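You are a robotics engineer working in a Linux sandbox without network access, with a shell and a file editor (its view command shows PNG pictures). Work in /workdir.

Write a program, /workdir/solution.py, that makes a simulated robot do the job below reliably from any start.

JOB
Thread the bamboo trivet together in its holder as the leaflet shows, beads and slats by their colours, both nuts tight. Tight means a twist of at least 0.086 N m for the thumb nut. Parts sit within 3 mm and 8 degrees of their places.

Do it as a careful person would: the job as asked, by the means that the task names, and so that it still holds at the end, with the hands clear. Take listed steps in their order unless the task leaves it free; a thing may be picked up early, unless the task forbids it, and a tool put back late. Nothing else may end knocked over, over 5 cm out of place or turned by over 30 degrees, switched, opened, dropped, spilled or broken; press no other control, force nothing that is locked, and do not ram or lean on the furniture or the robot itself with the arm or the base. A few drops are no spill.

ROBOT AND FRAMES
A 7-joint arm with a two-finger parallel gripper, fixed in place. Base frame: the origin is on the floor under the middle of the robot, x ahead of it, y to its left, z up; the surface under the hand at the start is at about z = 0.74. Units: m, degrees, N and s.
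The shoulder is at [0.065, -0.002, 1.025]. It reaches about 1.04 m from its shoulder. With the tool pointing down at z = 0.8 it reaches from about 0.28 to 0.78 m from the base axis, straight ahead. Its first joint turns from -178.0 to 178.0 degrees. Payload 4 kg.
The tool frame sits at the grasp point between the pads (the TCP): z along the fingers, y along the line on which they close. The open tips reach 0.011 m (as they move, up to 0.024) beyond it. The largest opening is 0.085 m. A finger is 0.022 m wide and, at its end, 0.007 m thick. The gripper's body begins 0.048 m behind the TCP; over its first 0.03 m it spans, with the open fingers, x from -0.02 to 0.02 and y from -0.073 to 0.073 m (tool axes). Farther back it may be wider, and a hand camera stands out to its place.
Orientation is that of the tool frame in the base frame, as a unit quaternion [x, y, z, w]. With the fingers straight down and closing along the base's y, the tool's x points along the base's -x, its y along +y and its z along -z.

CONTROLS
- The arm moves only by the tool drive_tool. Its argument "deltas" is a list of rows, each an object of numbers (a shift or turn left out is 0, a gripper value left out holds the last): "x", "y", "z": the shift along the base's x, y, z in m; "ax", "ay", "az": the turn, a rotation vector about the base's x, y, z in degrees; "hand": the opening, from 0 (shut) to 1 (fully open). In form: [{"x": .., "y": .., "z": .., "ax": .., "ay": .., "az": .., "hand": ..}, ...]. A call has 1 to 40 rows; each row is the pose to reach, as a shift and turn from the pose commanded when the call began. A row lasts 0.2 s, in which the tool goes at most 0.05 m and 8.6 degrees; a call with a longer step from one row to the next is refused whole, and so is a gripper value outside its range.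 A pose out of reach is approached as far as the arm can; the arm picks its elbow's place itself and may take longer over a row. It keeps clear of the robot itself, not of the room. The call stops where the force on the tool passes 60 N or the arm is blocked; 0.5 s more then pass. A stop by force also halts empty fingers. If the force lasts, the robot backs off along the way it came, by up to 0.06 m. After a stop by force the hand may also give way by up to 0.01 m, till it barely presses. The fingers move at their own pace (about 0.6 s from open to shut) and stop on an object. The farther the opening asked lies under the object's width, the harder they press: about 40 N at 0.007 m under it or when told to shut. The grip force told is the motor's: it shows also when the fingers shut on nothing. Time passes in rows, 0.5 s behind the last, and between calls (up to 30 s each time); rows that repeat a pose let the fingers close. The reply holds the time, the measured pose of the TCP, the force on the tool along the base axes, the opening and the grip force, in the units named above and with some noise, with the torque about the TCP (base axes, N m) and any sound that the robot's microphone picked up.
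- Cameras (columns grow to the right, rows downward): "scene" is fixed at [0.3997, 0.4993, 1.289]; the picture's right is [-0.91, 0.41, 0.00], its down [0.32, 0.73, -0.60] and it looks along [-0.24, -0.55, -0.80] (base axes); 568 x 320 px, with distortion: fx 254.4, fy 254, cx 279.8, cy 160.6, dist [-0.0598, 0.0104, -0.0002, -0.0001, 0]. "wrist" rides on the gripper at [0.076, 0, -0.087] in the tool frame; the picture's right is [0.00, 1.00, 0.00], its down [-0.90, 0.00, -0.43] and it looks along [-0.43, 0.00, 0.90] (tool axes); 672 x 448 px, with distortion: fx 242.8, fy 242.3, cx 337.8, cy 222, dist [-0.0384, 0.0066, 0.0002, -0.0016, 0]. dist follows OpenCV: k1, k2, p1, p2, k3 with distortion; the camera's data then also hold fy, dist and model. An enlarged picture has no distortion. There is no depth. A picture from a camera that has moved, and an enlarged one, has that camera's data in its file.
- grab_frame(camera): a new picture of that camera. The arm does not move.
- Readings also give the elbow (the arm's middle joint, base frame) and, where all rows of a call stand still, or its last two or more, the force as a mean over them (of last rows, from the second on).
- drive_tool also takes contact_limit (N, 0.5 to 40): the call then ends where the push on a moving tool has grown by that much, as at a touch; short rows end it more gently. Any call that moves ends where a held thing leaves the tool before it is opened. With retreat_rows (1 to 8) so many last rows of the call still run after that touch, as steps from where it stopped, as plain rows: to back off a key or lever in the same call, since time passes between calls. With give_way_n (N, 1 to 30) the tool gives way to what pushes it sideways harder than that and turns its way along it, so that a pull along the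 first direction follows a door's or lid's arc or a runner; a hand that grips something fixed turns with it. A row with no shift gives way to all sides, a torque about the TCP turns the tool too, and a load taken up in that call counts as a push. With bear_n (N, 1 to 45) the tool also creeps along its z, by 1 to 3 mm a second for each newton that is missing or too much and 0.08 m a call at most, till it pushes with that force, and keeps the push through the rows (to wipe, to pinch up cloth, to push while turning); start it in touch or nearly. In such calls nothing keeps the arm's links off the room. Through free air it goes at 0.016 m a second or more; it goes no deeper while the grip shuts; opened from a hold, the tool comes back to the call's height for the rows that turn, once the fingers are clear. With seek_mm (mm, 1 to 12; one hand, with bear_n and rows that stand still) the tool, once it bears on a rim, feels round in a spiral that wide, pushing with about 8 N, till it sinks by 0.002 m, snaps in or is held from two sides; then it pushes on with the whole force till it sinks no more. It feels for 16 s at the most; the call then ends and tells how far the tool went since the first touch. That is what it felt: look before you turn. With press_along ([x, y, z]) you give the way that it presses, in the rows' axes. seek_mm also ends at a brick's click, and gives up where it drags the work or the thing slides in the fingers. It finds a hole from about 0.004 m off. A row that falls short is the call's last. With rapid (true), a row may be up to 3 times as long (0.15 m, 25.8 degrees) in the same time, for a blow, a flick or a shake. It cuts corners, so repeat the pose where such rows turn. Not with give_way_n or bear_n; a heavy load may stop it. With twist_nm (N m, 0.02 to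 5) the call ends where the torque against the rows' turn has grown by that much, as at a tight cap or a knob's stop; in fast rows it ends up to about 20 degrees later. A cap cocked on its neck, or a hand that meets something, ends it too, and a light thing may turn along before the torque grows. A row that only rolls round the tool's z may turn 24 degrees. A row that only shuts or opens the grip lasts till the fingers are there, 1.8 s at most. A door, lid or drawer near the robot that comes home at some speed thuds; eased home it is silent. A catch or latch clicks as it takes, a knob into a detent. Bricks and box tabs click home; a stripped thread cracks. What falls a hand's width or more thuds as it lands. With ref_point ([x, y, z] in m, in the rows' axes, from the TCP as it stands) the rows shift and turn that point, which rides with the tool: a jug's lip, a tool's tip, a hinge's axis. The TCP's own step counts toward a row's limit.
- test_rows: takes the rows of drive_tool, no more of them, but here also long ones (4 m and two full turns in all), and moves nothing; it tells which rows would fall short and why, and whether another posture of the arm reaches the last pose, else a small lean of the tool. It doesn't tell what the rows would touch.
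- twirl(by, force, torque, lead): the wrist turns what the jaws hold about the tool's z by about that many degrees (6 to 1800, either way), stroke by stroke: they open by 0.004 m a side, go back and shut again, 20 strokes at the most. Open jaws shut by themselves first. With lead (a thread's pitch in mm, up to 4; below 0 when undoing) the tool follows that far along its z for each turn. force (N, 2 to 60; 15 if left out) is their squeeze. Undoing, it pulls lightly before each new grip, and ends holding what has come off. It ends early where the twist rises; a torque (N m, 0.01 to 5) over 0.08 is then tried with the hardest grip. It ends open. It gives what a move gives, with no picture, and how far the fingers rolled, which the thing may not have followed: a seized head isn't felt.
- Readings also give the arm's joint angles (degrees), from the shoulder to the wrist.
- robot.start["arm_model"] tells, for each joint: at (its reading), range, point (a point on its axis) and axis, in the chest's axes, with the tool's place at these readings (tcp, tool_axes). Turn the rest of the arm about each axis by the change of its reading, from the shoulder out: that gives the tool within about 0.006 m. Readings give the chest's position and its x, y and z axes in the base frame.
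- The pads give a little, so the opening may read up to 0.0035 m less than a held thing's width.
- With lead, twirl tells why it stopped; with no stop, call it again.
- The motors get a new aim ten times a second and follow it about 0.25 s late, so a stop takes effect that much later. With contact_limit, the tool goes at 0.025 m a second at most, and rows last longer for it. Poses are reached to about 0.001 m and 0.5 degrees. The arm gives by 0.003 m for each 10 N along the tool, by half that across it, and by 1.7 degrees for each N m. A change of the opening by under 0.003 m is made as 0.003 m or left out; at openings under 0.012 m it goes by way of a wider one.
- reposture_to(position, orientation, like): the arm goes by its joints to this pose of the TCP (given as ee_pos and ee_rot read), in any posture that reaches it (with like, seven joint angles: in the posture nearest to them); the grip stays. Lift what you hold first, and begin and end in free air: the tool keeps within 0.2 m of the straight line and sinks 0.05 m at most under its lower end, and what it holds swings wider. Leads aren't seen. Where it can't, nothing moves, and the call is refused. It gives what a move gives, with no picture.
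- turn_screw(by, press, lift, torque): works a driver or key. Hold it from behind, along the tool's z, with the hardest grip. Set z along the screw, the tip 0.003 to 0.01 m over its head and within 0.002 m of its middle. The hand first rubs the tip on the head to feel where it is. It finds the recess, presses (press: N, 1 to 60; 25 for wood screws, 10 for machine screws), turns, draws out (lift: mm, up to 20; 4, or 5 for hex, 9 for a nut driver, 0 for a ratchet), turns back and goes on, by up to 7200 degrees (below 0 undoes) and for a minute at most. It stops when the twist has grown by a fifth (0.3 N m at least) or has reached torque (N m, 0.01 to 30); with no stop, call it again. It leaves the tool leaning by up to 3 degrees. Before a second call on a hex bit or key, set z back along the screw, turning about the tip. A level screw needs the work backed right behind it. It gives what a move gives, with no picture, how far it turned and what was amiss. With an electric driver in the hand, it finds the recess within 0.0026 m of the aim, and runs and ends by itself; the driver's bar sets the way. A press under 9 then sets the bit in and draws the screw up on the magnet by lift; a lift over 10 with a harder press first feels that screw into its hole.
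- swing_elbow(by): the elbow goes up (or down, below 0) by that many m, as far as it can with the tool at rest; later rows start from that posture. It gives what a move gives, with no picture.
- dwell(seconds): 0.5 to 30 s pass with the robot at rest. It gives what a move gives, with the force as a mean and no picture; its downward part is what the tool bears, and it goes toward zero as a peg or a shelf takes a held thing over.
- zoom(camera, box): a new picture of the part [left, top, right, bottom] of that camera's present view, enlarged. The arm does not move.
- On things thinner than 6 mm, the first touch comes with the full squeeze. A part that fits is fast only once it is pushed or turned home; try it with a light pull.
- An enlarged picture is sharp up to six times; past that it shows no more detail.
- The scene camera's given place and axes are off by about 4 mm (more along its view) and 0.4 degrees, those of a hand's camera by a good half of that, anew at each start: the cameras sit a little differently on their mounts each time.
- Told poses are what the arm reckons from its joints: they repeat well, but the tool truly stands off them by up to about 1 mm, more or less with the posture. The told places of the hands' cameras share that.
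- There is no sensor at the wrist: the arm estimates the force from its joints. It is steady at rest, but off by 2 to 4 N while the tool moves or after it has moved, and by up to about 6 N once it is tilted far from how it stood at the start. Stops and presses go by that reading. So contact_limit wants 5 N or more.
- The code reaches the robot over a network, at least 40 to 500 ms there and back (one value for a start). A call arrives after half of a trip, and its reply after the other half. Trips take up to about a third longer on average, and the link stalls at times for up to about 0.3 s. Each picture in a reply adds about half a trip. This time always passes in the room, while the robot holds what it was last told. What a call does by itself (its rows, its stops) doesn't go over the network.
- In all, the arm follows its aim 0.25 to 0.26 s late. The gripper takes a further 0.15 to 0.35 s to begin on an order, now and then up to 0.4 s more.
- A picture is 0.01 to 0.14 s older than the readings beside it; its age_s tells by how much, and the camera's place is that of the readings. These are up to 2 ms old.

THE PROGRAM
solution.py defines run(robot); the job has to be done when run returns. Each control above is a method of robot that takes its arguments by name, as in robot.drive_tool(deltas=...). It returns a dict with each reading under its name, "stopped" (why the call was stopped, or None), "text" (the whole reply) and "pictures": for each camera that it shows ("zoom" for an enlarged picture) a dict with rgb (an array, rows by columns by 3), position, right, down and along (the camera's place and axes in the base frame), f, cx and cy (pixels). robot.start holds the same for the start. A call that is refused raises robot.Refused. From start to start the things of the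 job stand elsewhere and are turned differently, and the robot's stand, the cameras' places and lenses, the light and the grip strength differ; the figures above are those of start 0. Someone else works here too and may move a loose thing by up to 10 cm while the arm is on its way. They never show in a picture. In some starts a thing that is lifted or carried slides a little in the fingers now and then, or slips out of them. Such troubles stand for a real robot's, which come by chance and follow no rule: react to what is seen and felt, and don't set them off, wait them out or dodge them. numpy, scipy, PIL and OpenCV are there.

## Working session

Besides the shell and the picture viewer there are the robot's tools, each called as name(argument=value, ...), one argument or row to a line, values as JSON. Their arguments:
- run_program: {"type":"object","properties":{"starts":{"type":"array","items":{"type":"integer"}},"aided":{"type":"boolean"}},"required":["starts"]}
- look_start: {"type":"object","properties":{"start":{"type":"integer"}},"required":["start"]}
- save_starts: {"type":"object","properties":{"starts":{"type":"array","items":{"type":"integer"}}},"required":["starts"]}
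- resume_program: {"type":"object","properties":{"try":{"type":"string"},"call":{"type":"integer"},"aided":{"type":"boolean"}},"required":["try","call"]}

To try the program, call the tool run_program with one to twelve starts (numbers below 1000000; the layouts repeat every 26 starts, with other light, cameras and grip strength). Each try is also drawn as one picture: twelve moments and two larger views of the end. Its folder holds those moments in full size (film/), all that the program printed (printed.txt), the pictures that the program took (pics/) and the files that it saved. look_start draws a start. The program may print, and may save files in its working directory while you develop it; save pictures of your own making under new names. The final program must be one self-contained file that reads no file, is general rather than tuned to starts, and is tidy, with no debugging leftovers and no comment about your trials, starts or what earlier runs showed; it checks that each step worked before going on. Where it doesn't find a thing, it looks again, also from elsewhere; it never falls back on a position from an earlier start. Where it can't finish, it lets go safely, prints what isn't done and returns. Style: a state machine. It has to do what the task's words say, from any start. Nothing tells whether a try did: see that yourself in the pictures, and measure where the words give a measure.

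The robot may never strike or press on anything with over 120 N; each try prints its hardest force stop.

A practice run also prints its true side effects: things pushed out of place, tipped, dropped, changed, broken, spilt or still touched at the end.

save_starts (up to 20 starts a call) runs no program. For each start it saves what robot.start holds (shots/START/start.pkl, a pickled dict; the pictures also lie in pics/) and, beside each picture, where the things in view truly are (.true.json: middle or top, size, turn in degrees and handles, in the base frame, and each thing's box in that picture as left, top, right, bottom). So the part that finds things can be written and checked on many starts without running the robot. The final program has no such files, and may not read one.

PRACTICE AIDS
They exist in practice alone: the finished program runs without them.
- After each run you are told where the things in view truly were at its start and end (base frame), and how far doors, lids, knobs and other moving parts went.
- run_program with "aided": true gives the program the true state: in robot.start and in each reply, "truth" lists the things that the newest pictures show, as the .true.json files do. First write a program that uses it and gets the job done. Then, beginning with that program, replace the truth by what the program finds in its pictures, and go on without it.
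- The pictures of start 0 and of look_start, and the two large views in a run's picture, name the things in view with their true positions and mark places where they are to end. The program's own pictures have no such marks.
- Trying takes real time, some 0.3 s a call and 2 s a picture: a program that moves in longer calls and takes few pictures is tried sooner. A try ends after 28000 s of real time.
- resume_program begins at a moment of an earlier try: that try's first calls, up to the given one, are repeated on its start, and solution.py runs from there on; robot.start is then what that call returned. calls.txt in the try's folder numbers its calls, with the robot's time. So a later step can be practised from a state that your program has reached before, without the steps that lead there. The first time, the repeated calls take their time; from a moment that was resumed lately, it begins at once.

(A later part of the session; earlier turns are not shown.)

```bash
cd /workdir/dev; cat src/f_plan.py; cat build.sh; cat src/z_dev.py; cat data.py
```

```text
# ----------------------------------------------------------------------------------- planning

# With these tilts a part is threaded; a bead's puts the camera straight over its bore.
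WORKING_TILT = {**dict.fromkeys(BEADS, 37), **dict.fromkeys(SLATS, 0), NUT: 0}
TURNING_TILTS = (52, -38)          # a quarter turn apart, and both clear of the table
HOVER = 0.04


@dataclass(eq=False)
class Hold:
    tool: Pose
    opening: float

    @property
    def hover(self):
        return self.tool.shifted(HOVER * Z)

    @property
    def lowest(self):
        middles, radii = hand_balls(self.opening)
        return np.min(self.tool.place(middles)[:, 2] - radii)

    def shuts_freely(self, width, boxes, margin):
        """Whether the pads can close to this width without catching one of the boxes."""
        sides = np.linspace(width / 2 - margin, self.opening / 2, 6)
        swept = self.tool.place(list(product(np.linspace(-1, 1, 11) * (PAD_HALF + margin), (*sides, *-sides),
                                             FINGERTIP - np.linspace(0.001, 0.009, 4))))
        swept[:, 2] = np.maximum(swept[:, 2], self.lowest + 0.001)
        return all(box.distance(swept).min() > 0 for box in boxes)


def hand_balls(opening):
    """Middles and radii of balls that fill the hand and the wrist, in the tool frame."""
    w = 500 * opening
    half = [(x, w + 3.75, z, 3.75) for x in (-8, 0, 8) for z in (20.5, 13, 6, -1, -9)]
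    half += [(x, y, z, r) for x in (-6, 6) for y, z, r in
             ((w + 8, 4, 7), (w + 13, -8, 8), (w + 22, -30, 13), (46, -46, 14), (56, -62, 14), (54, -80, 14))]
    half += [(0, 25, -68, 20), (55, 28, -155, 24)]
    middle = [(0, 0, -68, 20), (83, 0, -101, 21), (55, 0, -122, 14), (-38, 0, -100, 22), (55, 0, -155, 24)]
    middle += [(0, 0, -115, 42)] + [(0, 0, z, 47) for z in range(-150, -320, -40)]
    balls = np.vstack([half, np.multiply(half, (1, -1, 1, 1)), middle]) / 1000
    return balls[:, :3], balls[:, 3]


def grasp(part, yaw, tilt, roll=0.0, ahead=0.0):
    """The tool pose that takes a resting part as low as the fingertips may go."""
    rotation = attitude(yaw, tilt, roll)
    depth = min(np.abs(part.pose.r[2]) @ HALF[part.kind] - 0.0023, 0.007)
    across = -0.00011 * tilt if part.turns_needed else np.clip(-0.000175 * tilt, -0.007, 0.007)
    droop = max(-rotation[2] @ (x - across, y, 0) for x in (-PAD_HALF, PAD_HALF) for y in (-0.02, 0.02))
    along = FINGERTIP + (depth - droop) / rotation[2, 2]
    return Pose(part.pose.p + turn(yaw * Z) @ X * ahead - rotation @ (across, 0, along), rotation)


def working_grip(kind):
    """The pose, in the tool frame, of a part that is held for threading."""
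    return grasp(Part(kind, level((0, 0, 0))), 0, WORKING_TILT[kind]).inverse()


class Planner:
    """Chooses hand poses that the arm reaches without touching anything."""

    def __init__(self, arm, bench):
        self.arm, self.bench = arm, bench
        self.failed = []           # tool poses of the grasps that went wrong

    def fits(self, hold, boxes, margin):
        """Whether the hand can come down to this pose from travel height."""
        if not (self.arm.reaches(hold.tool) and self.arm.reaches(hold.hover) and hold.lowest > TABLE + 0.001):
            return False
        middles, radii = hand_balls(hold.opening)
        way = np.vstack([np.linspace(hold.tool.p, hold.hover.p, 3),
                         np.linspace(hold.hover.p, self.arm.above(hold.hover).p, 5)[1:]])
        middles = middles @ hold.tool.r.T + way[:, None] + margin * Z
        radii = radii + np.where(radii > 0.01, 0.004 + 2 * margin, margin)
        nearest_first = sorted(boxes, key=lambda box: gap(box.pose.p, hold.tool.p))
        return all(np.all(box.distance(middles) > radii) for box in nearest_first)

    def crossing_height(self, goal, load):
        """The least height at which the hand and its load, a box in the tool frame, pass freely to a goal."""
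        middles, radii = hand_balls(0.04)
        middles, radii = np.vstack([middles, load.spine()]), np.append(radii, np.full(9, 0.01))
        boxes = self.bench.obstacles()
        for height in np.arange(min(self.arm.aim.p[2], goal.p[2]), TRAVEL_HEIGHT, 0.04):
            balls = np.array([pose.place(middles) for pose in self.arm.crossing(goal, height, 0.015)])
            headroom = balls[..., 2] - radii - TABLE
            room = radii + np.clip(0.25 * headroom, 0.012, 0.035)
            if headroom.min() > 0.03 and all(np.all(box.distance(balls) > room) for box in boxes):
                return height
        return TRAVEL_HEIGHT

    def yaws(self, part):
        """Headings of the hand from which a part can be gripped, the easiest first."""
        bearing = self.arm.bearing(part.pose.p)
        x, y, z = part.pose.r.T
        if part.kind in SLATS:
            options = heading(z if part.turns_needed == 2 else y) + np.array([90, -90])
        elif part.turns_needed == 1:
            options = heading(z) + np.array([0, 180])
        else:
            options = bearing + np.arange(-150, 151, 10)
        return sorted(options, key=lambda yaw: abs(wrap(yaw - bearing)))

    def useful_grasps(self, part):
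        """Grasps from which the part can be threaded, or else turned a quarter nearer to that."""
        if not part.turns_needed:
            return [grasp(part, yaw, WORKING_TILT[part.kind]) for yaw in self.yaws(part)]
        options = []
        aheads = (0, 0.003, -0.003)
        for ahead, yaw, (tilt, after) in product(aheads, self.yaws(part), permutations(TURNING_TILTS)):
            turned = attitude(yaw, after) @ attitude(yaw, tilt).T @ part.pose.r
            if Part(part.kind, Pose(part.pose.p, turned)).turns_needed < part.turns_needed:
                options.append(grasp(part, yaw, tilt, ahead=ahead))
        return options

    def carrying_grasps(self, part):
        """Grasps that only serve to bring the part to a better place."""
        long = part.kind in SLATS and part.turns_needed != 1
        rolls = (0, 8, -8, 16, -16, 24, -24) if long else (0,)
        aheads = (0, 0.025, -0.025, 0.05, -0.05) if long else (0, 0.003, -0.003, 0.006, -0.006)
        yaws = self.yaws(part)
        if part.turns_needed == 1 and part.kind not in SLATS:
            yaws += [yaw + 90 for yaw in yaws]
        options = sorted(product(yaws, (0, 10, 20, -20, 37, -37, 52), rolls, aheads),
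                         key=lambda option: np.abs(option[1:]) @ (1, 4, 800))
        return [grasp(part, *option) for option in options]

    def failures(self, tool):
        """How often a grasp much like this one has gone wrong."""
        return sum(gap(tool.p, other.p) < 0.015 and turned_by(tool, other) < 37 for other in self.failed)

    def hold(self, part, grasps, boxes):
        """The first of the grasps that has room, if possible with a wide opening and not tried in vain."""
        rooms = ((0.016, 0.004, 0.002), (0.009, 0.003, 0.001), (0.007, 0.0005, -0.001))
        options = product(rooms, [tool for tool in grasps if self.failures(tool) < 2])
        for (slack, margin, beside), tool in sorted(options, key=lambda option: self.failures(option[1])):
            width = part.width(tool.r[:, 1])
            hold = Hold(tool, max(width, 0.015) + slack)
            if self.fits(hold, boxes, margin) and hold.shuts_freely(width, boxes, beside):
                return hold
        return None

    def pick(self, parts):
        """The part that is best taken next and the hold to take it with, or None."""
        for grasps in (self.useful_grasps, self.carrying_grasps):
            for part in sorted(parts, key=lambda part: (part.score < 0.45, part.turns_needed, -part.score)):
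                hold = self.hold(part, grasps(part), self.bench.obstacles(apart_from=part))
                if hold:
                    return part, hold
        return None

    def parking(self, kind, grip):
        """A free place, and a hold there, to set the held part down so that it is better to take."""
        boxes = self.bench.obstacles()
        tilt = attitude_angles(self.arm.pose.r)[1]
        postures = [squared(attitude(0, tilt + quarter) @ grip.r) for quarter in (0, 90, -90) if -50 < tilt + quarter < 70]
        posture = min(postures, key=lambda r: Part(kind, Pose(np.zeros(3), r)).turns_needed)
        start = self.arm.pose.p
        places = [np.array([x, self.bench.frame.p[1] + y, TABLE])
                  for x, y in product(np.arange(0.40, 0.73, 0.025), np.arange(-0.32, 0.58, 0.025))]
        for place in sorted(places, key=lambda p: gap(p, start) + 0.7 * abs(gap(p, self.arm.shoulder) - 0.55)):
            if gap(place, self.arm.shoulder) > 0.68 or any(box.distance(place) < 0.04 for box in boxes):
                continue
            for side in (0, 30, -30, 60, -60, 90, -90, 120, -120):
                part = Part(kind, self.bench.rest(kind, place, turn((self.arm.bearing(place) + side) * Z) @ posture))
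                spine = part.box.spine()
                hold = Hold(part.pose @ grip.inverse(), 0.032)
                hold.tool.p[2] += max(0.0, TABLE + 0.0025 - hold.lowest)
                if (all(box.distance(spine).min() > 0.03 for box in boxes) and self.fits(hold, boxes, 0.004)
                        and self.hold(part, self.useful_grasps(part), boxes)):
                    return part, hold
        return None

    def threading_yaw(self, tool_at, seat, yaws):
        """The first heading with which the hand has room from the rod's tip down to the seat."""
        boxes = [box for box in self.bench.obstacles() if gap(box.pose.p, seat) > 0.06]
        for yaw in yaws:
            if all(self.fits(Hold(tool_at(at_height(seat, z), yaw), 0.026), boxes, 0.002) for z in (seat[2], ROD_TIP)):
                return yaw
        return yaws[0]

    def vantage(self, target, eyes):
        """A tool pose that has the camera at one of the places and the target in plain view."""
        boxes = self.bench.obstacles()
        for eye, side, tilt in product(eyes, (0, 30, -30, 60, -60, 90, -90, 130, -130), (20, 37, 0, 55, 70, -20)):
            rotation = attitude(self.arm.bearing(eye) + side, tilt)
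            tool = Pose(eye - rotation @ self.arm.mount.p, rotation)
            x, y, z = (tool @ self.arm.mount).local(target)
            if abs(x) < 0.8 * z and -0.65 * z < y < -0.05 * z and self.fits(Hold(tool, 0.04), boxes, 0.012):
                return tool
        raise Mishap("no place to look from")


#!/bin/bash
# build.sh dev [extra.py] | final
cd /workdir/dev
if [ "$1" = final ]; then cat src/[a-h]_*.py | grep -v '#D$' > ../solution.py; else cat src/[a-h]_*.py src/z_dev.py $2 > ../solution.py; fi
python3 -m py_compile ../solution.py && rm -rf ../__pycache__; wc -l ../solution.py


import pickle, time
from PIL import Image
np.set_printoptions(precision=2, suppress=True, linewidth=200)
LIMIT = 2200
LOG = open('log.txt', 'w')
def fmt(a):
    if isinstance(a, Part): return f"<{a.kind} {np.round(a.pose.p*1000,1).tolist()} t{a.turns_needed} h{heading(a.pose.r[:, 2 if a.kind not in SLATS else 0]):.0f} s{a.score:.2f}>"
    return f'{a:.4g}' if isinstance(a, (float, np.floating)) else str(a)
def dbg(*a): print(*map(fmt, a), file=LOG, flush=True)
class Spy:
    def __init__(s, robot): s.r = robot; s.start = robot.start; s.Refused = robot.Refused; s.n = 0; s.meta = {}; s.job = None; s.last = dict(robot.start)
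    def __getattr__(s, name):
        def f(**k):
            r = getattr(s.r, name)(**k); s.n += 1; s.last.update(r)
            if s.last['clock'] > LIMIT: raise TimeoutError
            known = ('clock', 'ee_pos', 'ee_rot', 'wrist_force', 'mean force', 'torque', 'grip_width', 'grip_force', 'joint angles', 'elbow', 'joints allow', 'chest')
            if name in ('zoom', 'grab_frame'):
                p = list(r['pictures'].values())[-1]; n = f'p{s.n:03d}'; Image.fromarray(p['rgb']).save(n + '.jpg', quality=95, subsampling=0)
                s.meta[n] = dict(p, rgb=None, state={k: v for k, v in s.last.items() if k not in ('pictures', 'truth')}, truth=r.get('truth'))
                T = [t for t in r.get('truth') or [] if np.linalg.norm(np.array(t['centre']) - s.last['ee_pos']) < .075 and t['name'] in HALF]
                dbg(f'  #{s.n}', name, *[(t['name'], t['centre'], t['yaw'], t['tilt']) for t in T])
            else:
                e = attitude_angles(Rotation.from_quat(r['ee_rot']).as_matrix())
                dbg(f'  #{s.n}', r['clock'], name[:5], len(k.get('deltas', [])), np.round(np.array(r['ee_pos']) * 1000, 1).tolist(), e.round(1).tolist(), 'F', r['wrist_force'], 'w', r['grip_width'], r['grip_force'], 'q', [int(a) for a in r['joint angles']], *[l[:260] for l in r['text'].split('\n') if not l.startswith(known)])
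            return {k: v for k, v in r.items() if k != 'truth'}
        return f
def run(robot):
    spy = Spy(robot)
    try:
        if 'RESUME' in globals(): RESUME(spy)
        else:
            spy.job = Assembly(spy)
            if 'SETUP' in globals(): SETUP(spy.job)
            spy.job.run()
    except TimeoutError: print('DEV LIMIT')
    finally:
        j = spy.job
        spy.meta['mount'] = (j.arm.mount_error.p, j.arm.mount_error.r)
        spy.meta['bench'] = [q and (q.p, q.r) for q in (j.bench.leaflet, j.bench.board, j.bench.frame)]
        pickle.dump(spy.meta, open('data.pkl', 'wb'))
import glob,pickle,cv2,numpy as np,os
G={'__name__':'sol'}
import types,sys
def lib(files='[a-h]_*'):
    m=types.ModuleType('sol');sys.modules['sol']=m
    src=''.join(open(f).read() for f in sorted(glob.glob(f'/workdir/dev/src/{files}.py')))
    open('/tmp/sol_lib.py','w').write(src)
    exec(compile(src,'/tmp/sol_lib.py','exec'),m.__dict__);return m
S=lib()
globals().update({k:v for k,v in S.__dict__.items() if not k.startswith('__')})
RUNS=sorted(glob.glob('/workdir/runs/01[23]_*'),key=lambda d:int(d.split('start')[-1]))
class Run:
    def __init__(s,d):
        if not d.startswith('/'): d=glob.glob(f'/workdir/runs/{d}')[0]
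        s.d=d;s.n=int(d.split('start')[-1]);s.meta=pickle.load(open(d+'/data.pkl','rb'));s.mount=Pose(np.zeros(3),np.eye(3))
        s.known=pickle.load(open(d+'/known.pkl','rb')) if os.path.exists(d+'/known.pkl') else []
        if os.path.exists('/workdir/dev/mounts.pkl'):
            m=pickle.load(open('/workdir/dev/mounts.pkl','rb')).get(s.n)
            if m: s.mount=Pose(*m)
        if 'mount' in s.meta: s.mount=Pose(*s.meta['mount'])
    def bench(s):
        b=Bench();b.leaflet,b.board,b.frame=[q and Pose(*q) for q in s.meta['bench']];return b
    def names(s,a,b): return [k for k in s.meta if k[0]=='p' and k[1:].isdigit() and a<=int(k[1:])<=b]
    def view(s,n,raw=False):
        if isinstance(n,int): n=f'p{n:03d}'
        p=s.meta[n];rgb=cv2.imread(glob.glob(f'{s.d}/{n}.[pj][np]g')[0])[...,::-1].copy()
        cam=Pose(np.array(p['position']),Rotation.from_matrix(np.column_stack([p['right'],p['down'],p['along']])).as_matrix())
        if 'dist' in p:
            K=np.array([[p['f'],0,p['cx']],[0,p['fy'],p['cy']],[0,0,1]]);K2=K.copy();K2[1,1]=p['f']
            rgb=cv2.undistort(rgb,K,np.array(p['dist']),None,K2)
        return View(rgb,cam if raw else cam@s.mount,p['f'],(p['cx'],p['cy']))
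    def tool(s,n):
        if isinstance(n,int): n=f'p{n:03d}'
        st=s.meta[n]['state'];return Pose(np.array(st['ee_pos']),Rotation.from_quat(st['ee_rot']).as_matrix())
    def things(s,name): return [t for t in s.known if name in t['name']]
def draw(v,items,crop=None,scale=1,g=0.8):
    im=cv2.resize((255*(v.rgb[...,::-1]/255.)**g).astype(np.uint8),None,fx=scale,fy=scale,interpolation=cv2.INTER_CUBIC)
    for it in items:
        o,pose=it[:2];col=it[2] if len(it)>2 else (0,255,0)
        for a,b in (v.project(pose.place(o(pose.local(v.camera.p))))+.5)*scale-.5:
            a,b=a+(b-a)*.3,a+(b-a)*.7
            if abs(a).max()<1e4: cv2.line(im,tuple((a*16).astype(int)),tuple((b*16).astype(int)),col,1,cv2.LINE_AA,4)
    if crop:
        c=v.project(items[0][1].p)*scale;im=cv2.getRectSubPix(im,crop,tuple(map(float,np.round(c))))
    return im
def sheet(T,cols,name='/workdir/dev/a.png'):
    T=list(T)
    while len(T)%cols:T.append(T[0]*0)
    cv2.imwrite(name,np.vstack([np.hstack(T[i:i+cols]) for i in range(0,len(T),cols)]))
def label(im,t): cv2.putText(im,str(t),(3,13),0,.42,(0,255,255),1);return im
np.set_printoptions(precision=2,suppress=True,linewidth=170)
```

```bash
cd /workdir/dev; sed -n 1,250p src/g_job.py
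```

```text
# -------------------------------------------------------------------------- the state machine

STATIONS = ((0.48, 0.14, 5), (0.66, 0.14, 25), (0.66, -0.40, 25), (0.48, -0.40, 5))   # camera's x, y; tilt
STATION_SHIFTS = ((0.0, 0.0), (-0.05, 0.06), (0.05, -0.06), (-0.08, -0.12), (0.02, 0.14))
SURVEY_HEIGHT = TABLE + 0.45
TILES = [(u, v, u + 207, v + 138) for u in (141, 327) for v in (0, 120)]
PADS_BOX = (192, 200, 480, 392)

LOWEST_RELEASE = {**dict.fromkeys(BEADS, ROD_TIP - 0.1105), **dict.fromkeys(SLATS, ROD_TIP - 0.071)}
WIGGLES = (0.002, 0.002, 0.0025, 0.003, 0.0035, 0.002)
PITCH = 0.0008
THREAD_TURNS = 2160
TWIST, LEAST_TWIST = 0.13, 0.10    # both over the 0.086 N m that count as tight
SETBACKS_PER_PART = 12


class State(Enum):
    CALIBRATE = auto()
    SURVEY = auto()
    CHOOSE = auto()
    EXAMINE = auto()
    APPROACH = auto()
    TAKE = auto()
    PARK = auto()
    ALIGN = auto()
    THREAD = auto()
    SET_NUT = auto()
    TIGHTEN = auto()
    CHECK = auto()
    REGRIP = auto()
    RECOVER = auto()
    RETIRE = auto()
    END = auto()


class Assembly:
    """Each state has a method of its name, which returns the next state."""

    def __init__(self, robot):
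        self.robot = robot
        self.arm, self.bench = Arm(robot), Bench()
        self.planner = Planner(self.arm, self.bench)
        self.todo = [(kind, side) for kind in LEAFLET_STEPS for side in ((0,) if kind in SLATS else (-1, 1))]
        self.surveys = self.setbacks = self.approaches = self.alignments = self.regrips = 0
        self.part = None           # the loose part that is being fetched
        self.hold = None           # how it is to be taken
        self.grip = None           # its pose in the tool frame, once it is held
        self.line = None           # its pose in line with the rods' tips, once it is brought there
        self.threaded = False      # whether it is on the rods, so that it must not be lifted
        self.rolled = 0.0          # how far a nut has been turned
        self.tight = False

    def run(self):
        state = State.CALIBRATE
        while state is not State.END:
            dbg('STATE', state.name, self.todo[:1])  #D
            try:
                state = getattr(self, state.name.lower())()
            except (Mishap, self.robot.Refused) as trouble:
                print(f"{state.name.lower()}: {trouble}")
                dbg('MISHAP', trouble)  #D
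                self.setbacks += 1
                if state is State.RETIRE:
                    state = State.END
                else:
                    state = State.RECOVER if self.setbacks < SETBACKS_PER_PART else State.RETIRE
        missing = ", ".join(kind for kind, _ in self.todo)
        print(f"Not done: {missing}." if missing else "The trivet is threaded and both nuts are tight.")

    @property
    def kind(self):
        return self.todo[0][0]

    @property
    def seat(self):
        """Where the middle of the present part is to end."""
        on_frame = self.bench.frame.place(self.todo[0][1] * ROD_OFFSET * X)
        return at_height(on_frame, self.bench.stack_top + HALF[self.kind][2])

    def tool_at(self, p, yaw):
        """The tool pose that has the held part upright at this place."""
        return level(p, yaw) @ self.grip.inverse()

    def on_line(self, underside, turned=0.0):
        """The tool pose that has the held part in line with the rods, its underside at this height."""
        middle = at_height(self.line.p, underside + HALF[self.kind][2])
        return self.tool_at(middle, heading(self.line.r[:, 0]) + turned)

    def underside(self):
        return (self.arm.pose @ self.grip).p[2] - HALF[self.kind][2]

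    def go(self, goal, opening=None):
        """Goes to the goal; a part is carried no higher than need be."""
        height = TRAVEL_HEIGHT
        if self.arm.holding:
            height = self.planner.crossing_height(goal, Box(self.grip, HALF[self.kind]))
        self.arm.go(goal, opening, height)

    def expect_held(self):
        if not self.arm.holding:
            raise Mishap(f"the {self.kind} is not in the fingers")

    # ---- looking round

    def station(self, x, y, tilt, yaw=0.0):
        dx, dy = STATION_SHIFTS[self.surveys % len(STATION_SHIFTS)]
        rotation = attitude(yaw, tilt)
        return Pose(np.array([x + dx, y + dy, SURVEY_HEIGHT]) - rotation @ self.arm.mount.p, rotation)

    def calibrate(self):
        """Learns how the camera sits on its mount from where it sees the open finger pads."""
        self.arm.reposture(self.station(*STATIONS[0]))
        results = []
        for station in STATIONS:
            self.arm.go(self.station(*station), FULL_OPENING)
            view, tool = self.arm.zoom(PADS_BOX), self.arm.pose
            sight = unit(tool.p - view.camera.p)
            guesses = [tool.shifted(depth * sight) for depth in np.linspace(-0.012, 0.012, 25)]
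            score, seen = search(pads_outline, guesses, [view], 0.009, np.eye(3), [sight], (2.0, 1.2), 3, view.camera.r[:, 2])
            results.append((score, view.camera.inverse() @ tool @ seen.inverse() @ view.camera))
            dbg('pads', score, results[-1][1].p * 1000)  #D
            if score > 0.85:
                break
        self.arm.mount_error = max(results, key=score_of)[1]
        return State.SURVEY

    def survey(self):
        """Maps the leaflet, the board, the holder and all loose parts, each time from other places."""
        bench, views = self.bench, []
        self.arm.go(self.station(0.60, 0.14, 52, 15), FULL_OPENING)
        bench.leaflet = find_leaflet(self.arm.wide_look()) or bench.leaflet
        for station in STATIONS:
            self.arm.go(self.station(*station))
            views += [self.arm.zoom(tile) for tile in TILES]
        self.surveys += 1
        if not bench.leaflet:
            raise Mishap("the leaflet was not found")
        bench.frame = bench.frame or find_frame(TopView(views, bench.leaflet_boxes()), views)
        if not bench.frame:
            raise Mishap("the holder was not found")
        top = TopView(views, bench.leaflet_boxes() + bench.holder_boxes())
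        bench.board = find_board(top, views, bench) or bench.board
        if not bench.board:
            raise Mishap("the bead board was not found")
        bench.parts = standing_slats(views, bench) + find_slats(top, views, bench)
        bench.parts += find_small_parts(views, bench, bench.large_boxes())
        dbg('frame', bench.frame.p, heading(bench.frame.r[:, 0]), *bench.parts)  #D
        return State.CHOOSE

    def look_closely(self):
        """Renews what is known of the small parts round the present one; returns the picture."""
        place = self.part.pose.p
        view = self.arm.look(place, 0.038)
        seen = find_small_parts([view], self.bench, self.bench.large_boxes())
        self.bench.parts = seen + [
            part for part in self.bench.parts if part is not self.part
            and all(gap(part.pose.p, new.pose.p) > 0.011 for new in seen)]
        self.part = next((part for part in seen if part.kind == self.kind and gap(part.pose.p, place) < 0.011), None)
        dbg('close', *seen)  #D
        return view

    def look_again(self):
        """Measures the present part once more; returns whether it still lies as it did."""
        part = self.part
        view = self.arm.look(part.pose.p, HALF[part.kind][0] + 0.025)
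        guesses = [Pose(part.pose.p, turn(yaw * Z) @ part.pose.r) for yaw in np.linspace(-6, 6, 13)]
        part.score, part.pose = search(OUTLINE[part.kind], guesses, [view], 0.009, turns=[Z])
        dbg('again', part)  #D
        return part.score > 0.45

    # ---- fetching a part

    def choose(self):
        self.approaches += 1
        if self.approaches > 3 * SETBACKS_PER_PART:
            return State.RETIRE
        choice = self.planner.pick([part for part in self.bench.parts if part.kind == self.kind])
        if not choice:
            raise Mishap(f"no {self.kind} was found within reach")
        self.part, self.hold = choice
        dbg('chosen', self.part, attitude_angles(self.hold.tool.r), self.hold.opening)  #D
        return State.EXAMINE if self.kind not in SLATS and self.part.turns_needed == 1 else State.APPROACH

    def replan(self):
        """Plans the hold anew for the part as it was last seen; returns whether there is one."""
        choice = self.planner.pick([self.part])
        if choice:
            self.hold = choice[1]
        return bool(choice)

    def examine(self):
        """Looks slantwise at the end of a lying bead or nut, to be sure which way it points."""
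        middle, axis = self.part.pose.p, self.part.pose.r[:, 2]
        eyes = [middle + 0.13 * turn(side * Z) @ axis + 0.2 * Z for side in (0, 180, 35, -35, 145, -145)]
        self.go(self.planner.vantage(middle, eyes), 0.04)
        view = self.look_closely()
        if not self.part:
            return State.CHOOSE
        if self.kind == NUT:
            if abs(self.part.pose.r[:, 2] @ unit(view.camera.p - middle)) < 0.3:
                return State.CHOOSE
            self.part.pose = with_closed_end(self.part.pose, view)
        return State.APPROACH if self.replan() else State.CHOOSE

    def approach(self):
        """Hovers over the part and measures it from there, till the hand is in place to go down."""
        for _ in range(3):
            self.go(self.hold.hover, self.hold.opening)
            before, planned = self.part.pose, self.hold
            if self.kind in SLATS or self.part.turns_needed == 1:
                if not self.look_again():
                    raise Mishap(f"the {self.kind} is no longer where it was")
            else:
                sure = self.part.score > 0.5
                view = self.look_closely()
                if not self.part or self.part.turns_needed == 1:
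                    return State.SURVEY if sure and not self.part else State.CHOOSE
                if self.kind == NUT:
                    self.part.pose = with_closed_end(self.part.pose, view)
            self.hold = Hold(self.part.pose @ before.inverse() @ planned.tool, planned.opening)
            if not self.planner.fits(self.hold, self.bench.obstacles(apart_from=self.part), 0.0005) and not self.replan():
                return State.CHOOSE
            if gap(self.hold.tool.p, planned.tool.p) < 0.008 and turned_by(self.hold.tool, planned.tool) < 8:
                return State.TAKE
        return State.CHOOSE

    def take(self):
        """Grips the part, makes sure that nothing else is between the pads, and lifts it."""
        arm, hold, part = self.arm, self.hold, self.part
        arm.move(hold.tool.shifted(0.022 * Z))
        if arm.move(hold.tool, step=0.005, limit=8):
            if arm.pose.p[2] > hold.tool.p[2] + 0.003:
                self.planner.failed.append(hold.tool)
                raise Mishap(f"the fingers met something beside the {self.kind}")
            arm.move(arm.aim.shifted(0.0015 * Z))
        arm.shut()
        if not arm.holding or arm.reply["grip_width"] > part.width(hold.tool.r[:, 1]) + 0.0008:
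            self.planner.failed.append(hold.tool)
            arm.open_to(hold.opening)
            raise Mishap(f"the fingers did not close on the {self.kind} alone")
        self.bench.parts = [other for other in self.bench.parts if other is not part]
        yaw, tilt, _ = attitude_angles(hold.tool.r)
        level_axis = part.pose.r[:, np.argmin(np.abs(part.pose.r[2]))]
        along_pads = turn(wrap(yaw - heading(level_axis), 90) * Z) @ part.pose.r
        rotation = attitude(yaw, tilt).T @ (along_pads if part.turns_needed else turn(yaw * Z))
        self.grip = Pose(arm.pose.local(part.pose.p) * (1, 0, 1), rotation)
        self.alignments = self.rolled = 0
        arm.move(hold.hover, step=0.015)
        self.expect_held()
        return State.ALIGN if not part.turns_needed and self.held_well() else State.PARK
```

```bash
cd /workdir/dev; sed -n 251,481p src/g_job.py; cat ed.py s1.py s2.py ev.py lg.py t17.py
```

```text
    def held_well(self):
        """Whether the part sits in the fingers as it must for threading."""
        ideal = working_grip(self.kind)
        return (np.linalg.norm(self.grip.p - ideal.p) < (0.008 if self.kind in SLATS else 0.005)
                and angle_between(self.grip.r[:, 2], ideal.r[:, 2]) < 3)

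    def measure_grip(self):
        """Finds the held part in the fingers, where it may have slid; returns whether it was made out."""
        self.expect_held()
        tool, outline = self.arm.pose, OUTLINE[self.kind]
        expected = tool @ self.grip
        view = self.arm.look(expected.p, 1.6 * HALF[self.kind][0])
        hinge, sight = tool.r[:, 1], unit(expected.p - view.camera.p)
        slants, turns = (range(-18, 19, 3), [hinge]) if self.kind in SLATS else ([0], [])
        guesses = [Pose(expected.p + depth * sight, turn(slant * hinge) @ expected.r)
                   for slant in slants for depth in (-0.004, 0.0, 0.004)]
        score, pose = search(outline, guesses, [view], 0.008, np.eye(3), turns, keep=4, normal=sight)
        dbg('held', score, tool.local(pose.p) * 1000, angle_between(pose.r[:, 2], expected.r[:, 2]))  #D
        if self.kind in SLATS:
            views = [self.arm.look(pose.place((side * 0.062, 0, 0.010)), 0.02) for side in (1, -1)]
            score, pose = fit(outline, pose, views, np.eye(3), [hinge, Z], (6.0, 3.0, 1.5))
            dbg('held', score, tool.local(pose.p) * 1000, angle_between(pose.r[:, 2], expected.r[:, 2]))  #D
        if score > 0.45:
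            self.grip = tool.inverse() @ (with_closed_end(pose, view) if self.kind == NUT else pose)
        return score > 0.45

    def park(self):
        """Sets the held part down on a free spot, turned so that it can be taken better."""
        parking = self.planner.parking(self.kind, self.grip)
        if not parking:
            raise Mishap(f"no room to set the {self.kind} down")
        part, hold = parking
        dbg('parking', part, attitude_angles(hold.tool.r))  #D
        self.go(hold.hover)
        self.expect_held()
        self.arm.move(hold.tool, step=0.004, limit=6)
        self.arm.open_to(hold.opening)
        self.arm.move(hold.hover, step=0.015)
        self.bench.parts.append(part)
        self.line = None
        return State.CHOOSE

    # ---- putting it on

    def sight_rod(self, side, yaw, offsets):
        """Measures a rod's tip with the held part beside it, so that the camera's errors cancel."""
        tip = at_height(self.bench.frame.place(side * ROD_OFFSET * X), ROD_TIP)
        views = []
        for offset in offsets:
            self.arm.move(self.tool_at(level(tip, yaw).place((*offset, HALF[self.kind][2] + 0.012)), yaw))
            views.append(self.arm.look(tip, 0.01))
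        score, pose = search(rod_outline, [level(tip)], views, 0.007, np.eye(3)[:1 + len(views)])
        dbg('rod', score, (pose.p - tip) * 1000)  #D
        if score < 0.4:
            raise Mishap("the rod's tip was not made out")
        return pose.p

    def align(self):
        """Brings the part to the rods and measures both with the hand in the same attitude."""
        self.alignments += 1
        if self.alignments > 2:
            return State.PARK
        along = heading(self.bench.frame.r[:, 0])
        if self.kind in SLATS:
            yaw = along - 180
        elif self.kind == NUT:
            yaw = along - 70
        else:
            yaw = self.planner.threading_yaw(self.tool_at, self.seat, along - 90 + np.array([0, -15, 15, -30, 30]))
        self.line = level(at_height(self.seat, ROD_TIP), yaw)
        self.go(self.arm.above(self.on_line(ROD_TIP)))
        if not (self.measure_grip() and self.held_well()):
            return State.PARK
        if self.kind in SLATS:
            left, right = (self.sight_rod(side, yaw, [(-ROD_OFFSET, -0.018)]) for side in (1, -1))
            self.line = level((left + right) / 2, heading(right - left))
            self.bench.frame = level(at_height(self.line.p, FRAME_TOP), heading(left - right))
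        else:
            offsets = [(-0.014, 0.024), (-0.014, -0.024)] if self.kind == NUT else [(-0.019, 0.0)]
            self.line = level(self.sight_rod(self.todo[0][1], yaw, offsets), yaw)
        self.arm.move(self.on_line(self.line.p[2] + 0.012), self.on_line(self.line.p[2] + 0.003), step=0.01)
        return State.SET_NUT if self.kind == NUT else State.THREAD

    def wiggle(self, radius):
        """Leads the part round a small loop, twisting it and bearing lightly, so that it slips off an edge."""
        start, poses = self.underside(), []
        for angle in range(0, 541, 30):
            size = min(1.0, (540 - angle) / 210)
            tool = self.on_line(start - 0.0008 - 0.001 * angle / 540, size * np.sin(np.radians(2.5 * angle)))
            poses.append(tool.shifted(size * radius * turn(angle * Z) @ X))
        self.arm.move(*poses)

    def thread(self):
        """Feeds the part over the tips and past the step below the thread, and lets it down."""
        arm = self.arm
        release = self.on_line(self.bench.stack_top + 0.001)
        release.p[2] = max(release.p[2], LOWEST_RELEASE[self.kind])
        for radius in WIGGLES:
            arm.move(release, step=0.0035, limit=6 if self.underside() > ROD_SHOULDER - 0.008 else 10)
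            self.expect_held()
            if self.underside() > ROD_SHOULDER + 0.006 and not self.threaded:
                raise Mishap(f"the {self.kind} met the rod's tip")
            self.threaded = True
            if arm.pose.p[2] < release.p[2] + 0.004:
                break
            dbg('caught', self.underside())  #D
            self.wiggle(radius)
        dbg('let go', (arm.pose.p[2] - release.p[2]) * 1000)  #D
        arm.open_to(0.026)
        arm.rise()
        return State.CHECK

    def set_nut(self):
        """Sets the nut on the rod's tip and gives it half a turn about its own axis."""
        arm, tip = self.arm, self.line.p[2]
        arm.move(self.on_line(tip - 0.009), step=0.002, limit=6)
        self.expect_held()
        start = self.underside()
        dbg('sunk', True, (tip - start) * 1000)  #D
        if not 0.0014 < tip - start < 0.0062:
            # Turning back first makes sure that the thread lets go of the nut.
            arm.move(*(self.on_line(start + PITCH * angle / 120, angle) for angle in range(15, 91, 15)))
            raise Mishap("the nut did not sink onto the rod")
        self.threaded, self.rolled = True, 180
        arm.move(*(self.on_line(start - 0.0007 - PITCH * angle / 360, -angle) for angle in range(20, 181, 20)))
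        arm.open_to(0.023)
        return State.TIGHTEN

    def twirl(self, **arguments):
        """Centres the open fingers on the nut and turns it; returns how far, and whether the twist rose."""
        height = self.seat[2] + 0.021 + PITCH * max(THREAD_TURNS - self.rolled, 0) / 360
        around = Pose(at_height(self.line.p, height), attitude(attitude_angles(self.arm.aim.r)[0]))
        self.arm.move(self.arm.above(around, self.arm.aim.p[2]), around, step=0.01)
        reply = self.arm.call("twirl", **arguments)
        self.arm.aim = self.arm.pose
        return abs(reply["fingers rolled"]), "torque asked" in (reply["stopped"] or "")

    def tighten(self):
        """Runs the nut down till a fresh grip meets the full twist at once."""
        if gap(self.arm.pose.p, self.line.p) > 0.02:
            self.go(self.arm.above(self.on_line(ROD_TIP)), 0.026)
        for _ in range(8):
            twist = TWIST if self.rolled < THREAD_TURNS + 700 else LEAST_TWIST
            angle, resisted = self.twirl(by=1800, torque=twist, lead=1000 * PITCH)
            self.rolled += angle
            dbg('rolled', self.rolled, resisted)  #D
            if resisted and angle < 45:
                break
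        else:
            raise Mishap("the nut has not come tight")
        if self.rolled < 0.7 * THREAD_TURNS:
            self.twirl(by=-min(self.rolled + 360, 1800), lead=-1000 * PITCH)
            self.threaded, self.rolled = False, 0
            raise Mishap("the nut jammed before it was down")
        self.tight = True
        self.arm.rise(SWING_HEIGHT)
        self.arm.reposture(Pose(self.arm.aim.p, attitude(self.arm.bearing(self.seat))))
        return State.CHECK

    def side_look(self, place, sides):
        eyes = [place + 0.16 * turn(side * Z) @ X + up * Z for up in (0.2, 0.26, 0.32) for side in sides]
        self.go(self.planner.vantage(place, eyes), 0.04)
        return self.arm.look(place, HALF[self.kind][0] + 0.015)

    def check(self):
        """Looks from the side whether the part sits in its place, or else has stuck at the step."""
        kind, seat = self.kind, Pose(self.seat, self.bench.frame.r)
        step = at_height(seat.p, ROD_SHOULDER + HALF[kind][2])
        stuck = [Pose(step - ROD_OFFSET * np.radians(abs(slant)) * Z, seat.r @ turn(slant * Y))
                 for slant in ((0, 4, -4) if kind in SLATS else (0,))]
        covered = kind != NUT
        for sides in ((150, 120, 30), (-30, 30, 0), (-150, 180, 60)):
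            view = self.side_look(seat.p, sides)
            if shows_on_rods(kind, seat, view):
                return State.TIGHTEN if kind == NUT and not self.tight else self.step_done()
            covered = covered and rods_covered(kind, seat, view)
            if kind != NUT and self.regrips < 4:
                view = self.side_look(step, sides)
                if any(shows_on_rods(kind, pose, view) for pose in stuck):
                    return State.REGRIP
        if covered or self.tight:
            return self.step_done()
        self.line, self.threaded = None, False
        raise Mishap(f"the {kind} is not on the rods")

    def step_done(self):
        kind, side = self.todo.pop(0)
        if side >= 0:
            self.bench.stack_top += 2 * HALF[kind][2]
        self.setbacks = self.approaches = self.regrips = 0
        self.line, self.threaded, self.tight = None, False, False
        return State.CHOOSE if self.todo else State.RETIRE

    def regrip(self):
        """Takes hold of a part that has stuck at the step."""
        self.regrips += 1
        self.grip, self.threaded = working_grip(self.kind), True
        tool = self.on_line(ROD_SHOULDER - 0.001)
        self.go(self.arm.above(tool), 0.03)
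        self.arm.move(tool, step=0.005, limit=8)
        self.arm.shut()
        self.expect_held()
        return State.THREAD

    # ---- trouble, and the end

    def recover(self):
        """Draws the hand straight up and takes up the work where it now stands."""
        arm = self.arm
        arm.call("dwell", seconds=1)
        if (self.threaded or not arm.holding) and arm.reply["grip_width"] < 0.02:
            arm.open_to(0.024)
        if arm.aim.p[2] < TRAVEL_HEIGHT - HOVER:
            arm.move(arm.aim.shifted(HOVER * Z), step=0.01)
        arm.rise()
        if arm.holding:
            return State.PARK if self.part.turns_needed else State.ALIGN
        return State.CHECK if self.line else State.SURVEY

    def retire(self):
        """Puts down whatever is held and takes the hand clear."""
        if self.arm.holding:
            self.park()
        if self.bench.frame:
            self.arm.go(Pose(at_height(self.bench.frame.p - 0.17 * X, TRAVEL_HEIGHT + 0.03), attitude(0, 25)))
        return State.END


def run(robot):
    Assembly(robot).run()
import re
def sub(f,a,b):
    p='/workdir/dev/src/'+f;s=open(p).read();assert s.count(a)==1,(f,s.count(a),a[:60]);open(p,'w').write(s.replace(a,b))
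def setdef(f,name,new):
    """replace a top-level def/class or a method (new carries its own indentation)"""
    p='/workdir/dev/src/'+f;s=open(p).read();m=list(re.finditer(r'^( *)(def|class) '+name+r'\b',s,re.M));assert len(m)==1,(name,len(m));m=m[0]
    n=len(m[1]);e=re.compile(r'\n+(?=^ {0,%d}[^ \n)])|\n*\Z'%n,re.M).search(s,m.end())
    if new: s=s[:m.start()]+new.strip('\n')+s[e.start():]
    else: s=s[:m.start()].rstrip('\n')+s[e.start():]
    open(p,'w').write(s)
def SETUP(job): job.todo = job.todo[:3]
def SETUP(job): job.todo = [job.todo[0], job.todo[2]]
import glob,re,sys
for d in sorted(sum((glob.glob(f'/workdir/runs/{a}*') for a in sys.argv[1:]),[])):
    o='';n=0
    for l in open(d+'/log.txt'):
        w=l.split();m=re.match(r'  #(\d+)',l)
        if m:n=m[1]
        if w[0]=='STATE' and w[1]=='THREAD': o+=' '+('S' if 'slat' in l else 'c' if 'cream' in l else 'b')
        if w[0]=='STATE' and w[1] in('SURVEY','REGRIP'): o+=f' {w[1]}@{n}'
        if w[0]=='STATE' and w[1] in('PARK','EXAMINE'): o+=' '+w[1][0]
        if w[0]=='STATE' and w[1]=='CHOOSE': o+='.'
        if w[0]=='MISHAP': o+='!'
        if w[0]=='caught': o+=f'({(float(w[1])-.896)*1000:.0f})'
        if w[0]=='sunk': o+=f' N{float(w[2]):.1f}'
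        if w[0]=='rolled' and w[2]=='True': o+=f' r{w[1]}'
        if l.startswith('let go') and float(w[2])>2: o+=f' LET{float(w[2]):.0f}'
    print(d.split('start')[-1],o)
import sys,glob,re
# lg.py run [a b] : condensed log, or the full lines of calls a..b
d=glob.glob(f'/workdir/runs/{sys.argv[1]}')[0];L=open(d+'/log.txt').read().split('\n')
if len(sys.argv)>2:
    a,b=int(sys.argv[2]),int(sys.argv[3]);n=0;W=int(sys.argv[4]) if len(sys.argv)>4 else 170
    for l in L:
        m=re.match(r'  #(\d+)',l)
        if m:n=int(m[1])
        if a<=n<=b:
            l=l.replace('the force on the tool changed by as much as was asked','TOUCH').replace('stopped in row','row').replace(', ',' ').replace("'",'');l=re.sub('; the commanded.*','',l)
            if W<170: l=re.sub(r' q \[.*?\]','',l)
            print(l.strip()[:W])
else:
    n=0;t=0;cur=None;o=''
    for l in L:
        m=re.match(r'  #(\d+) ([\d.]+)?',l)
        if m: n=int(m[1]);t=float(m[2] or t);continue
        w=l.split(' ')
        if w[0]=='STATE':
            k=' '.join(w[2:])
            if k!=cur: cur=k;o+=f"\n#{n} {t:.0f}s {re.sub(r'[^a-z0-9 -]','',k)}:"
            if w[1] in('SURVEY','PARK','EXAMINE'): o+=f' {w[1]}@{n}'
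        elif w[0]=='MISHAP': o+=f" !{n}[{re.sub(';.*|stopped in row ','',l[7:])[:40]}]"
        elif w[0]=='held': o+=f' h{float(w[1]):.2f}'
        elif w[0]=='caught': o+='x'
        elif w[0]=='seat': o+=f' s{float(w[1]):.2f}'
        elif w[0]=='sunk': o+=f' sunk{w[1][0]}{w[2]}'
        elif w[0]=='rolled': o+=f' r{w[1]}{w[2][0]}'
    print(o)
from data import *
import re
def short(eye):
    e=rod_outline(eye);return e[e[:,:,2].min(1)>-.0065]
T=[];O=[]
for d in sorted(glob.glob('/workdir/runs/02[16]_*')):
    L=open(d+'/log.txt').read().split('\n');r=Run(d);b=r.bench()
    for i,l in enumerate(L):
        if l.startswith('STATE'): todo=eval(l[l.index('['):])
        if l.startswith('rod') and todo[0][0]==NUT:
            n=int(re.match(r'  #(\d+)',L[i-1])[1]);V=[r.view(n-2),r.view(n)];tip=at_height(b.frame.place(todo[0][1]*ROD_OFFSET*X),ROD_TIP)
            s,p=search(rod_outline,[level(tip)],V,.007,np.eye(3));s2,p2=search(short,[level(tip)],V,.007,np.eye(3))
            e=[search(short,[level(tip)],[v],.007) for v in V]
            O.append((s,f'{d[14:]} {n} {s:.2f} {(p.p-tip)*1000} {s2:.2f} {(p2.p-tip)*1000} each {e[0][0]:.2f} {e[1][0]:.2f} {(e[0][1].p-e[1][1].p)[:2]*1000}'))
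            if s<.5: T+=[draw(v,[(rod_outline,p)],crop=(220,260)) for v in V]
O.sort();print(*[o for _,o in O[:6]+O[-2:]],sep='\n');sheet(T,6)
```

```bash
cd /workdir/dev; python3 lg.py 026_start15 76 108 200
```

```text
#76 zoom
seat 0.4903 0.05853 1.245
NEXT dark slat
#77 zoom
seat 0.02561 0.9027 4.521
STATE CHOOSE [(dark slat 0)]
chosen <dark slat [550.3 -422.6 750.0] t0 h76 s0.81> [-104.2   -0.    -0. ] 0.031
STATE APPROACH [(dark slat 0)]
#78 160.4 drive 5 [370.6 -119.2 993.9] [45.1 20.0 -0.1] F [0.2 0.4 0.1] w 0.0396 0.1 q [-57 5 -18 115 -21 58 94]
#79 166.4 drive 24 [550.9 -423.4 993.8] [-104.3 0.2 -0.1] F [-0.5 0.9 2.1] w 0.0309 0.1 q [-37 52 13 33 -10 94 -59]
#80 168.3 drive 6 [550.7 -422.2 806.4] [-104.2 -0.1 0.1] F [0.2 0.3 0.2] w 0.0309 0 q [-35 58 12 55 -11 66 -57]
#81 zoom (dark slat [0.556 -0.402 0.75] -104.0 0)
again <dark slat [550.2 -422.1 750.0] t0 h76 s0.65>
STATE TAKE [(dark slat 0)]
#82 169.9 drive 2 [550.6 -422.3 788.7] [-104.2 -0.1 0.1] F [0.7 0.8 1.1] w 0.0309 0.1 q [-35 60 12 56 -11 64 -56]
#83 171.8 drive 6 [550.2 -422.2 767.1] [-104.2 -0.1 0.1] F [-0.9 -0.1 1.8] w 0.0309 0 q [-36 61 12 57 -12 62 -56]
#84 173.6 drive 3 [550.2 -422.1 767.0] [-104.2 -0.1 0.1] F [-0.8 -0.1 1.8] w 0.0141 37 q [-36 61 12 57 -12 62 -56]
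#85 175.1 drive 4 [550.0 -422.3 807.3] [-104.2 -0.1 0.1] F [0.2 0.4 0.3] w 0.0141 36.9 q [-35 58 12 55 -11 66 -56]
STATE ALIGN [(dark slat 0)]
#86 177.1 drive 6 [550.0 -422.7 967.4] [-104.2 -0.1 0.1] F [0.8 1.4 -1.0] w 0.0141 37.2 q [-36 52 13 39 -11 89 -58]
#87 179.4 drive 8 [538.9 -225.1 993.7] [-89.6 0.1 -0.2] F [0.2 1.1 1.4] w 0.0141 36.7 q [-19 32 9 72 -5 76 -60]
#88 zoom (dark slat [0.539 -0.204 0.976] -90.0 0)
held 0.6008 [ 1.8   0.28 18.26] 2.155
#89 zoom (dark slat [0.539 -0.204 0.976] -90.0 0)
#90 zoom (dark slat [0.539 -0.204 0.976] -90.0 0)
held 0.4126 [ 1.67  0.23 18.  ] 2.457
STATE PARK [(dark slat 0)]
parking <dark slat [625.0 -195.3 750.0] t0 h-79 s1.00> [-79.07  -0.    -0.  ]
#91 183 drive 6 [626.1 -194.9 926.8] [-79.1 -0.1 0.2] F [-0.5 0.7 1.4] w 0.0141 36.8 q [-16 44 6 61 -5 73 -56]
#92 184.6 drive 4 [625.4 -195.3 806.7] [-79.1 -0.1 0.2] F [-0.1 -0.2 1.6] w 0.0141 36.7 q [-15 51 6 70 -6 57 -55]
#93 187.5 drive 11 [625.0 -195.6 767.0] [-79.1 -0.1 -0.2] F [-0.1 0.6 1.0] w 0.0141 36.5 q [-15 55 6 71 -6 54 -55]
#94 189.3 drive 3 [625.0 -195.6 767.0] [-79.1 -0.1 -0.2] F [-0.3 0.8 0.7] w 0.0321 0.1 q [-15 55 6 71 -6 54 -55]
#95 190.8 drive 4 [624.9 -195.3 807.6] [-79.1 -0.0 -0.2] F [-0.3 -0.2 0.9] w 0.0315 0 q [-15 52 7 70 -6 58 -55]
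STATE CHOOSE [(dark slat 0)]
chosen <dark slat [625.0 -195.3 750.0] t0 h-79 s1.00> [-79.07  -0.    -0.  ] 0.031
STATE APPROACH [(dark slat 0)]
#96 192.7 drive 6 [624.8 -195.2 994.6] [-79.1 -0.0 -0.2] F [-0.5 2.0 0.6] w 0.0315 0 q [-16 42 7 53 -4 84 -57]
#97 194.1 drive 3 [624.9 -195.1 993.9] [-79.1 -0.0 -0.2] F [-0.5 2.0 0.4] w 0.0315 0.1 q [-16 42 6 53 -4 84 -57]
#98 196 drive 6 [625.3 -195.4 806.6] [-79.1 -0.0 -0.2] F [0.0 0.7 1.5] w 0.0315 0 q [-15 52 6 70 -6 58 -55]
#99 zoom (dark slat [0.621 -0.175 0.75] -79.0 0)
again <dark slat [624.3 -196.2 750.0] t0 h-79 s0.72>
STATE TAKE [(dark slat 0)]
#100 197.7 drive 2 [624.6 -195.9 789.3] [-79.1 0.2 -0.0] F [-0.7 0.9 0.4] w 0.0315 0 q [-15 53 6 71 -6 55 -55]
#101 199.7 drive 6 [624.2 -196.2 766.6] [-79.1 0.2 -0.0] F [0.1 0.2 1.2] w 0.0315 0 q [-16 55 6 71 -6 53 -55]
#102 201.6 drive 3 [624.3 -196.3 766.9] [-79.1 0.2 -0.0] F [0.2 0.1 1.2] w 0.0141 37 q [-16 55 6 71 -6 53 -55]
#103 203.1 drive 4 [624.2 -196.3 807.0] [-79.1 0.2 -0.0] F [0.2 0.9 0.1] w 0.0141 36.6 q [-15 51 7 70 -6 57 -55]
STATE ALIGN [(dark slat 0)]
#104 204.9 drive 5 [624.0 -196.4 927.3] [-79.1 0.2 -0.0] F [-0.9 0.5 0.1] w 0.0141 36.7 q [-16 44 6 61 -4 73 -57]
#105 206.9 drive 6 [538.9 -225.6 993.9] [-89.8 -0.1 0.2] F [-0.9 1.6 1.0] w 0.0141 36.9 q [-20 32 9 72 -5 75 -60]
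#106 zoom (dark slat [0.539 -0.204 0.977] -90.0 0)
held 0.6304 [ 1.87  0.33 19.37] 1.916
#107 zoom (dark slat [0.539 -0.204 0.976] -90.0 0)
#108 zoom (dark slat [0.539 -0.204 0.976] -90.0 0)
held 0.596 [ 1.77  0.43 17.55] 1.482
```

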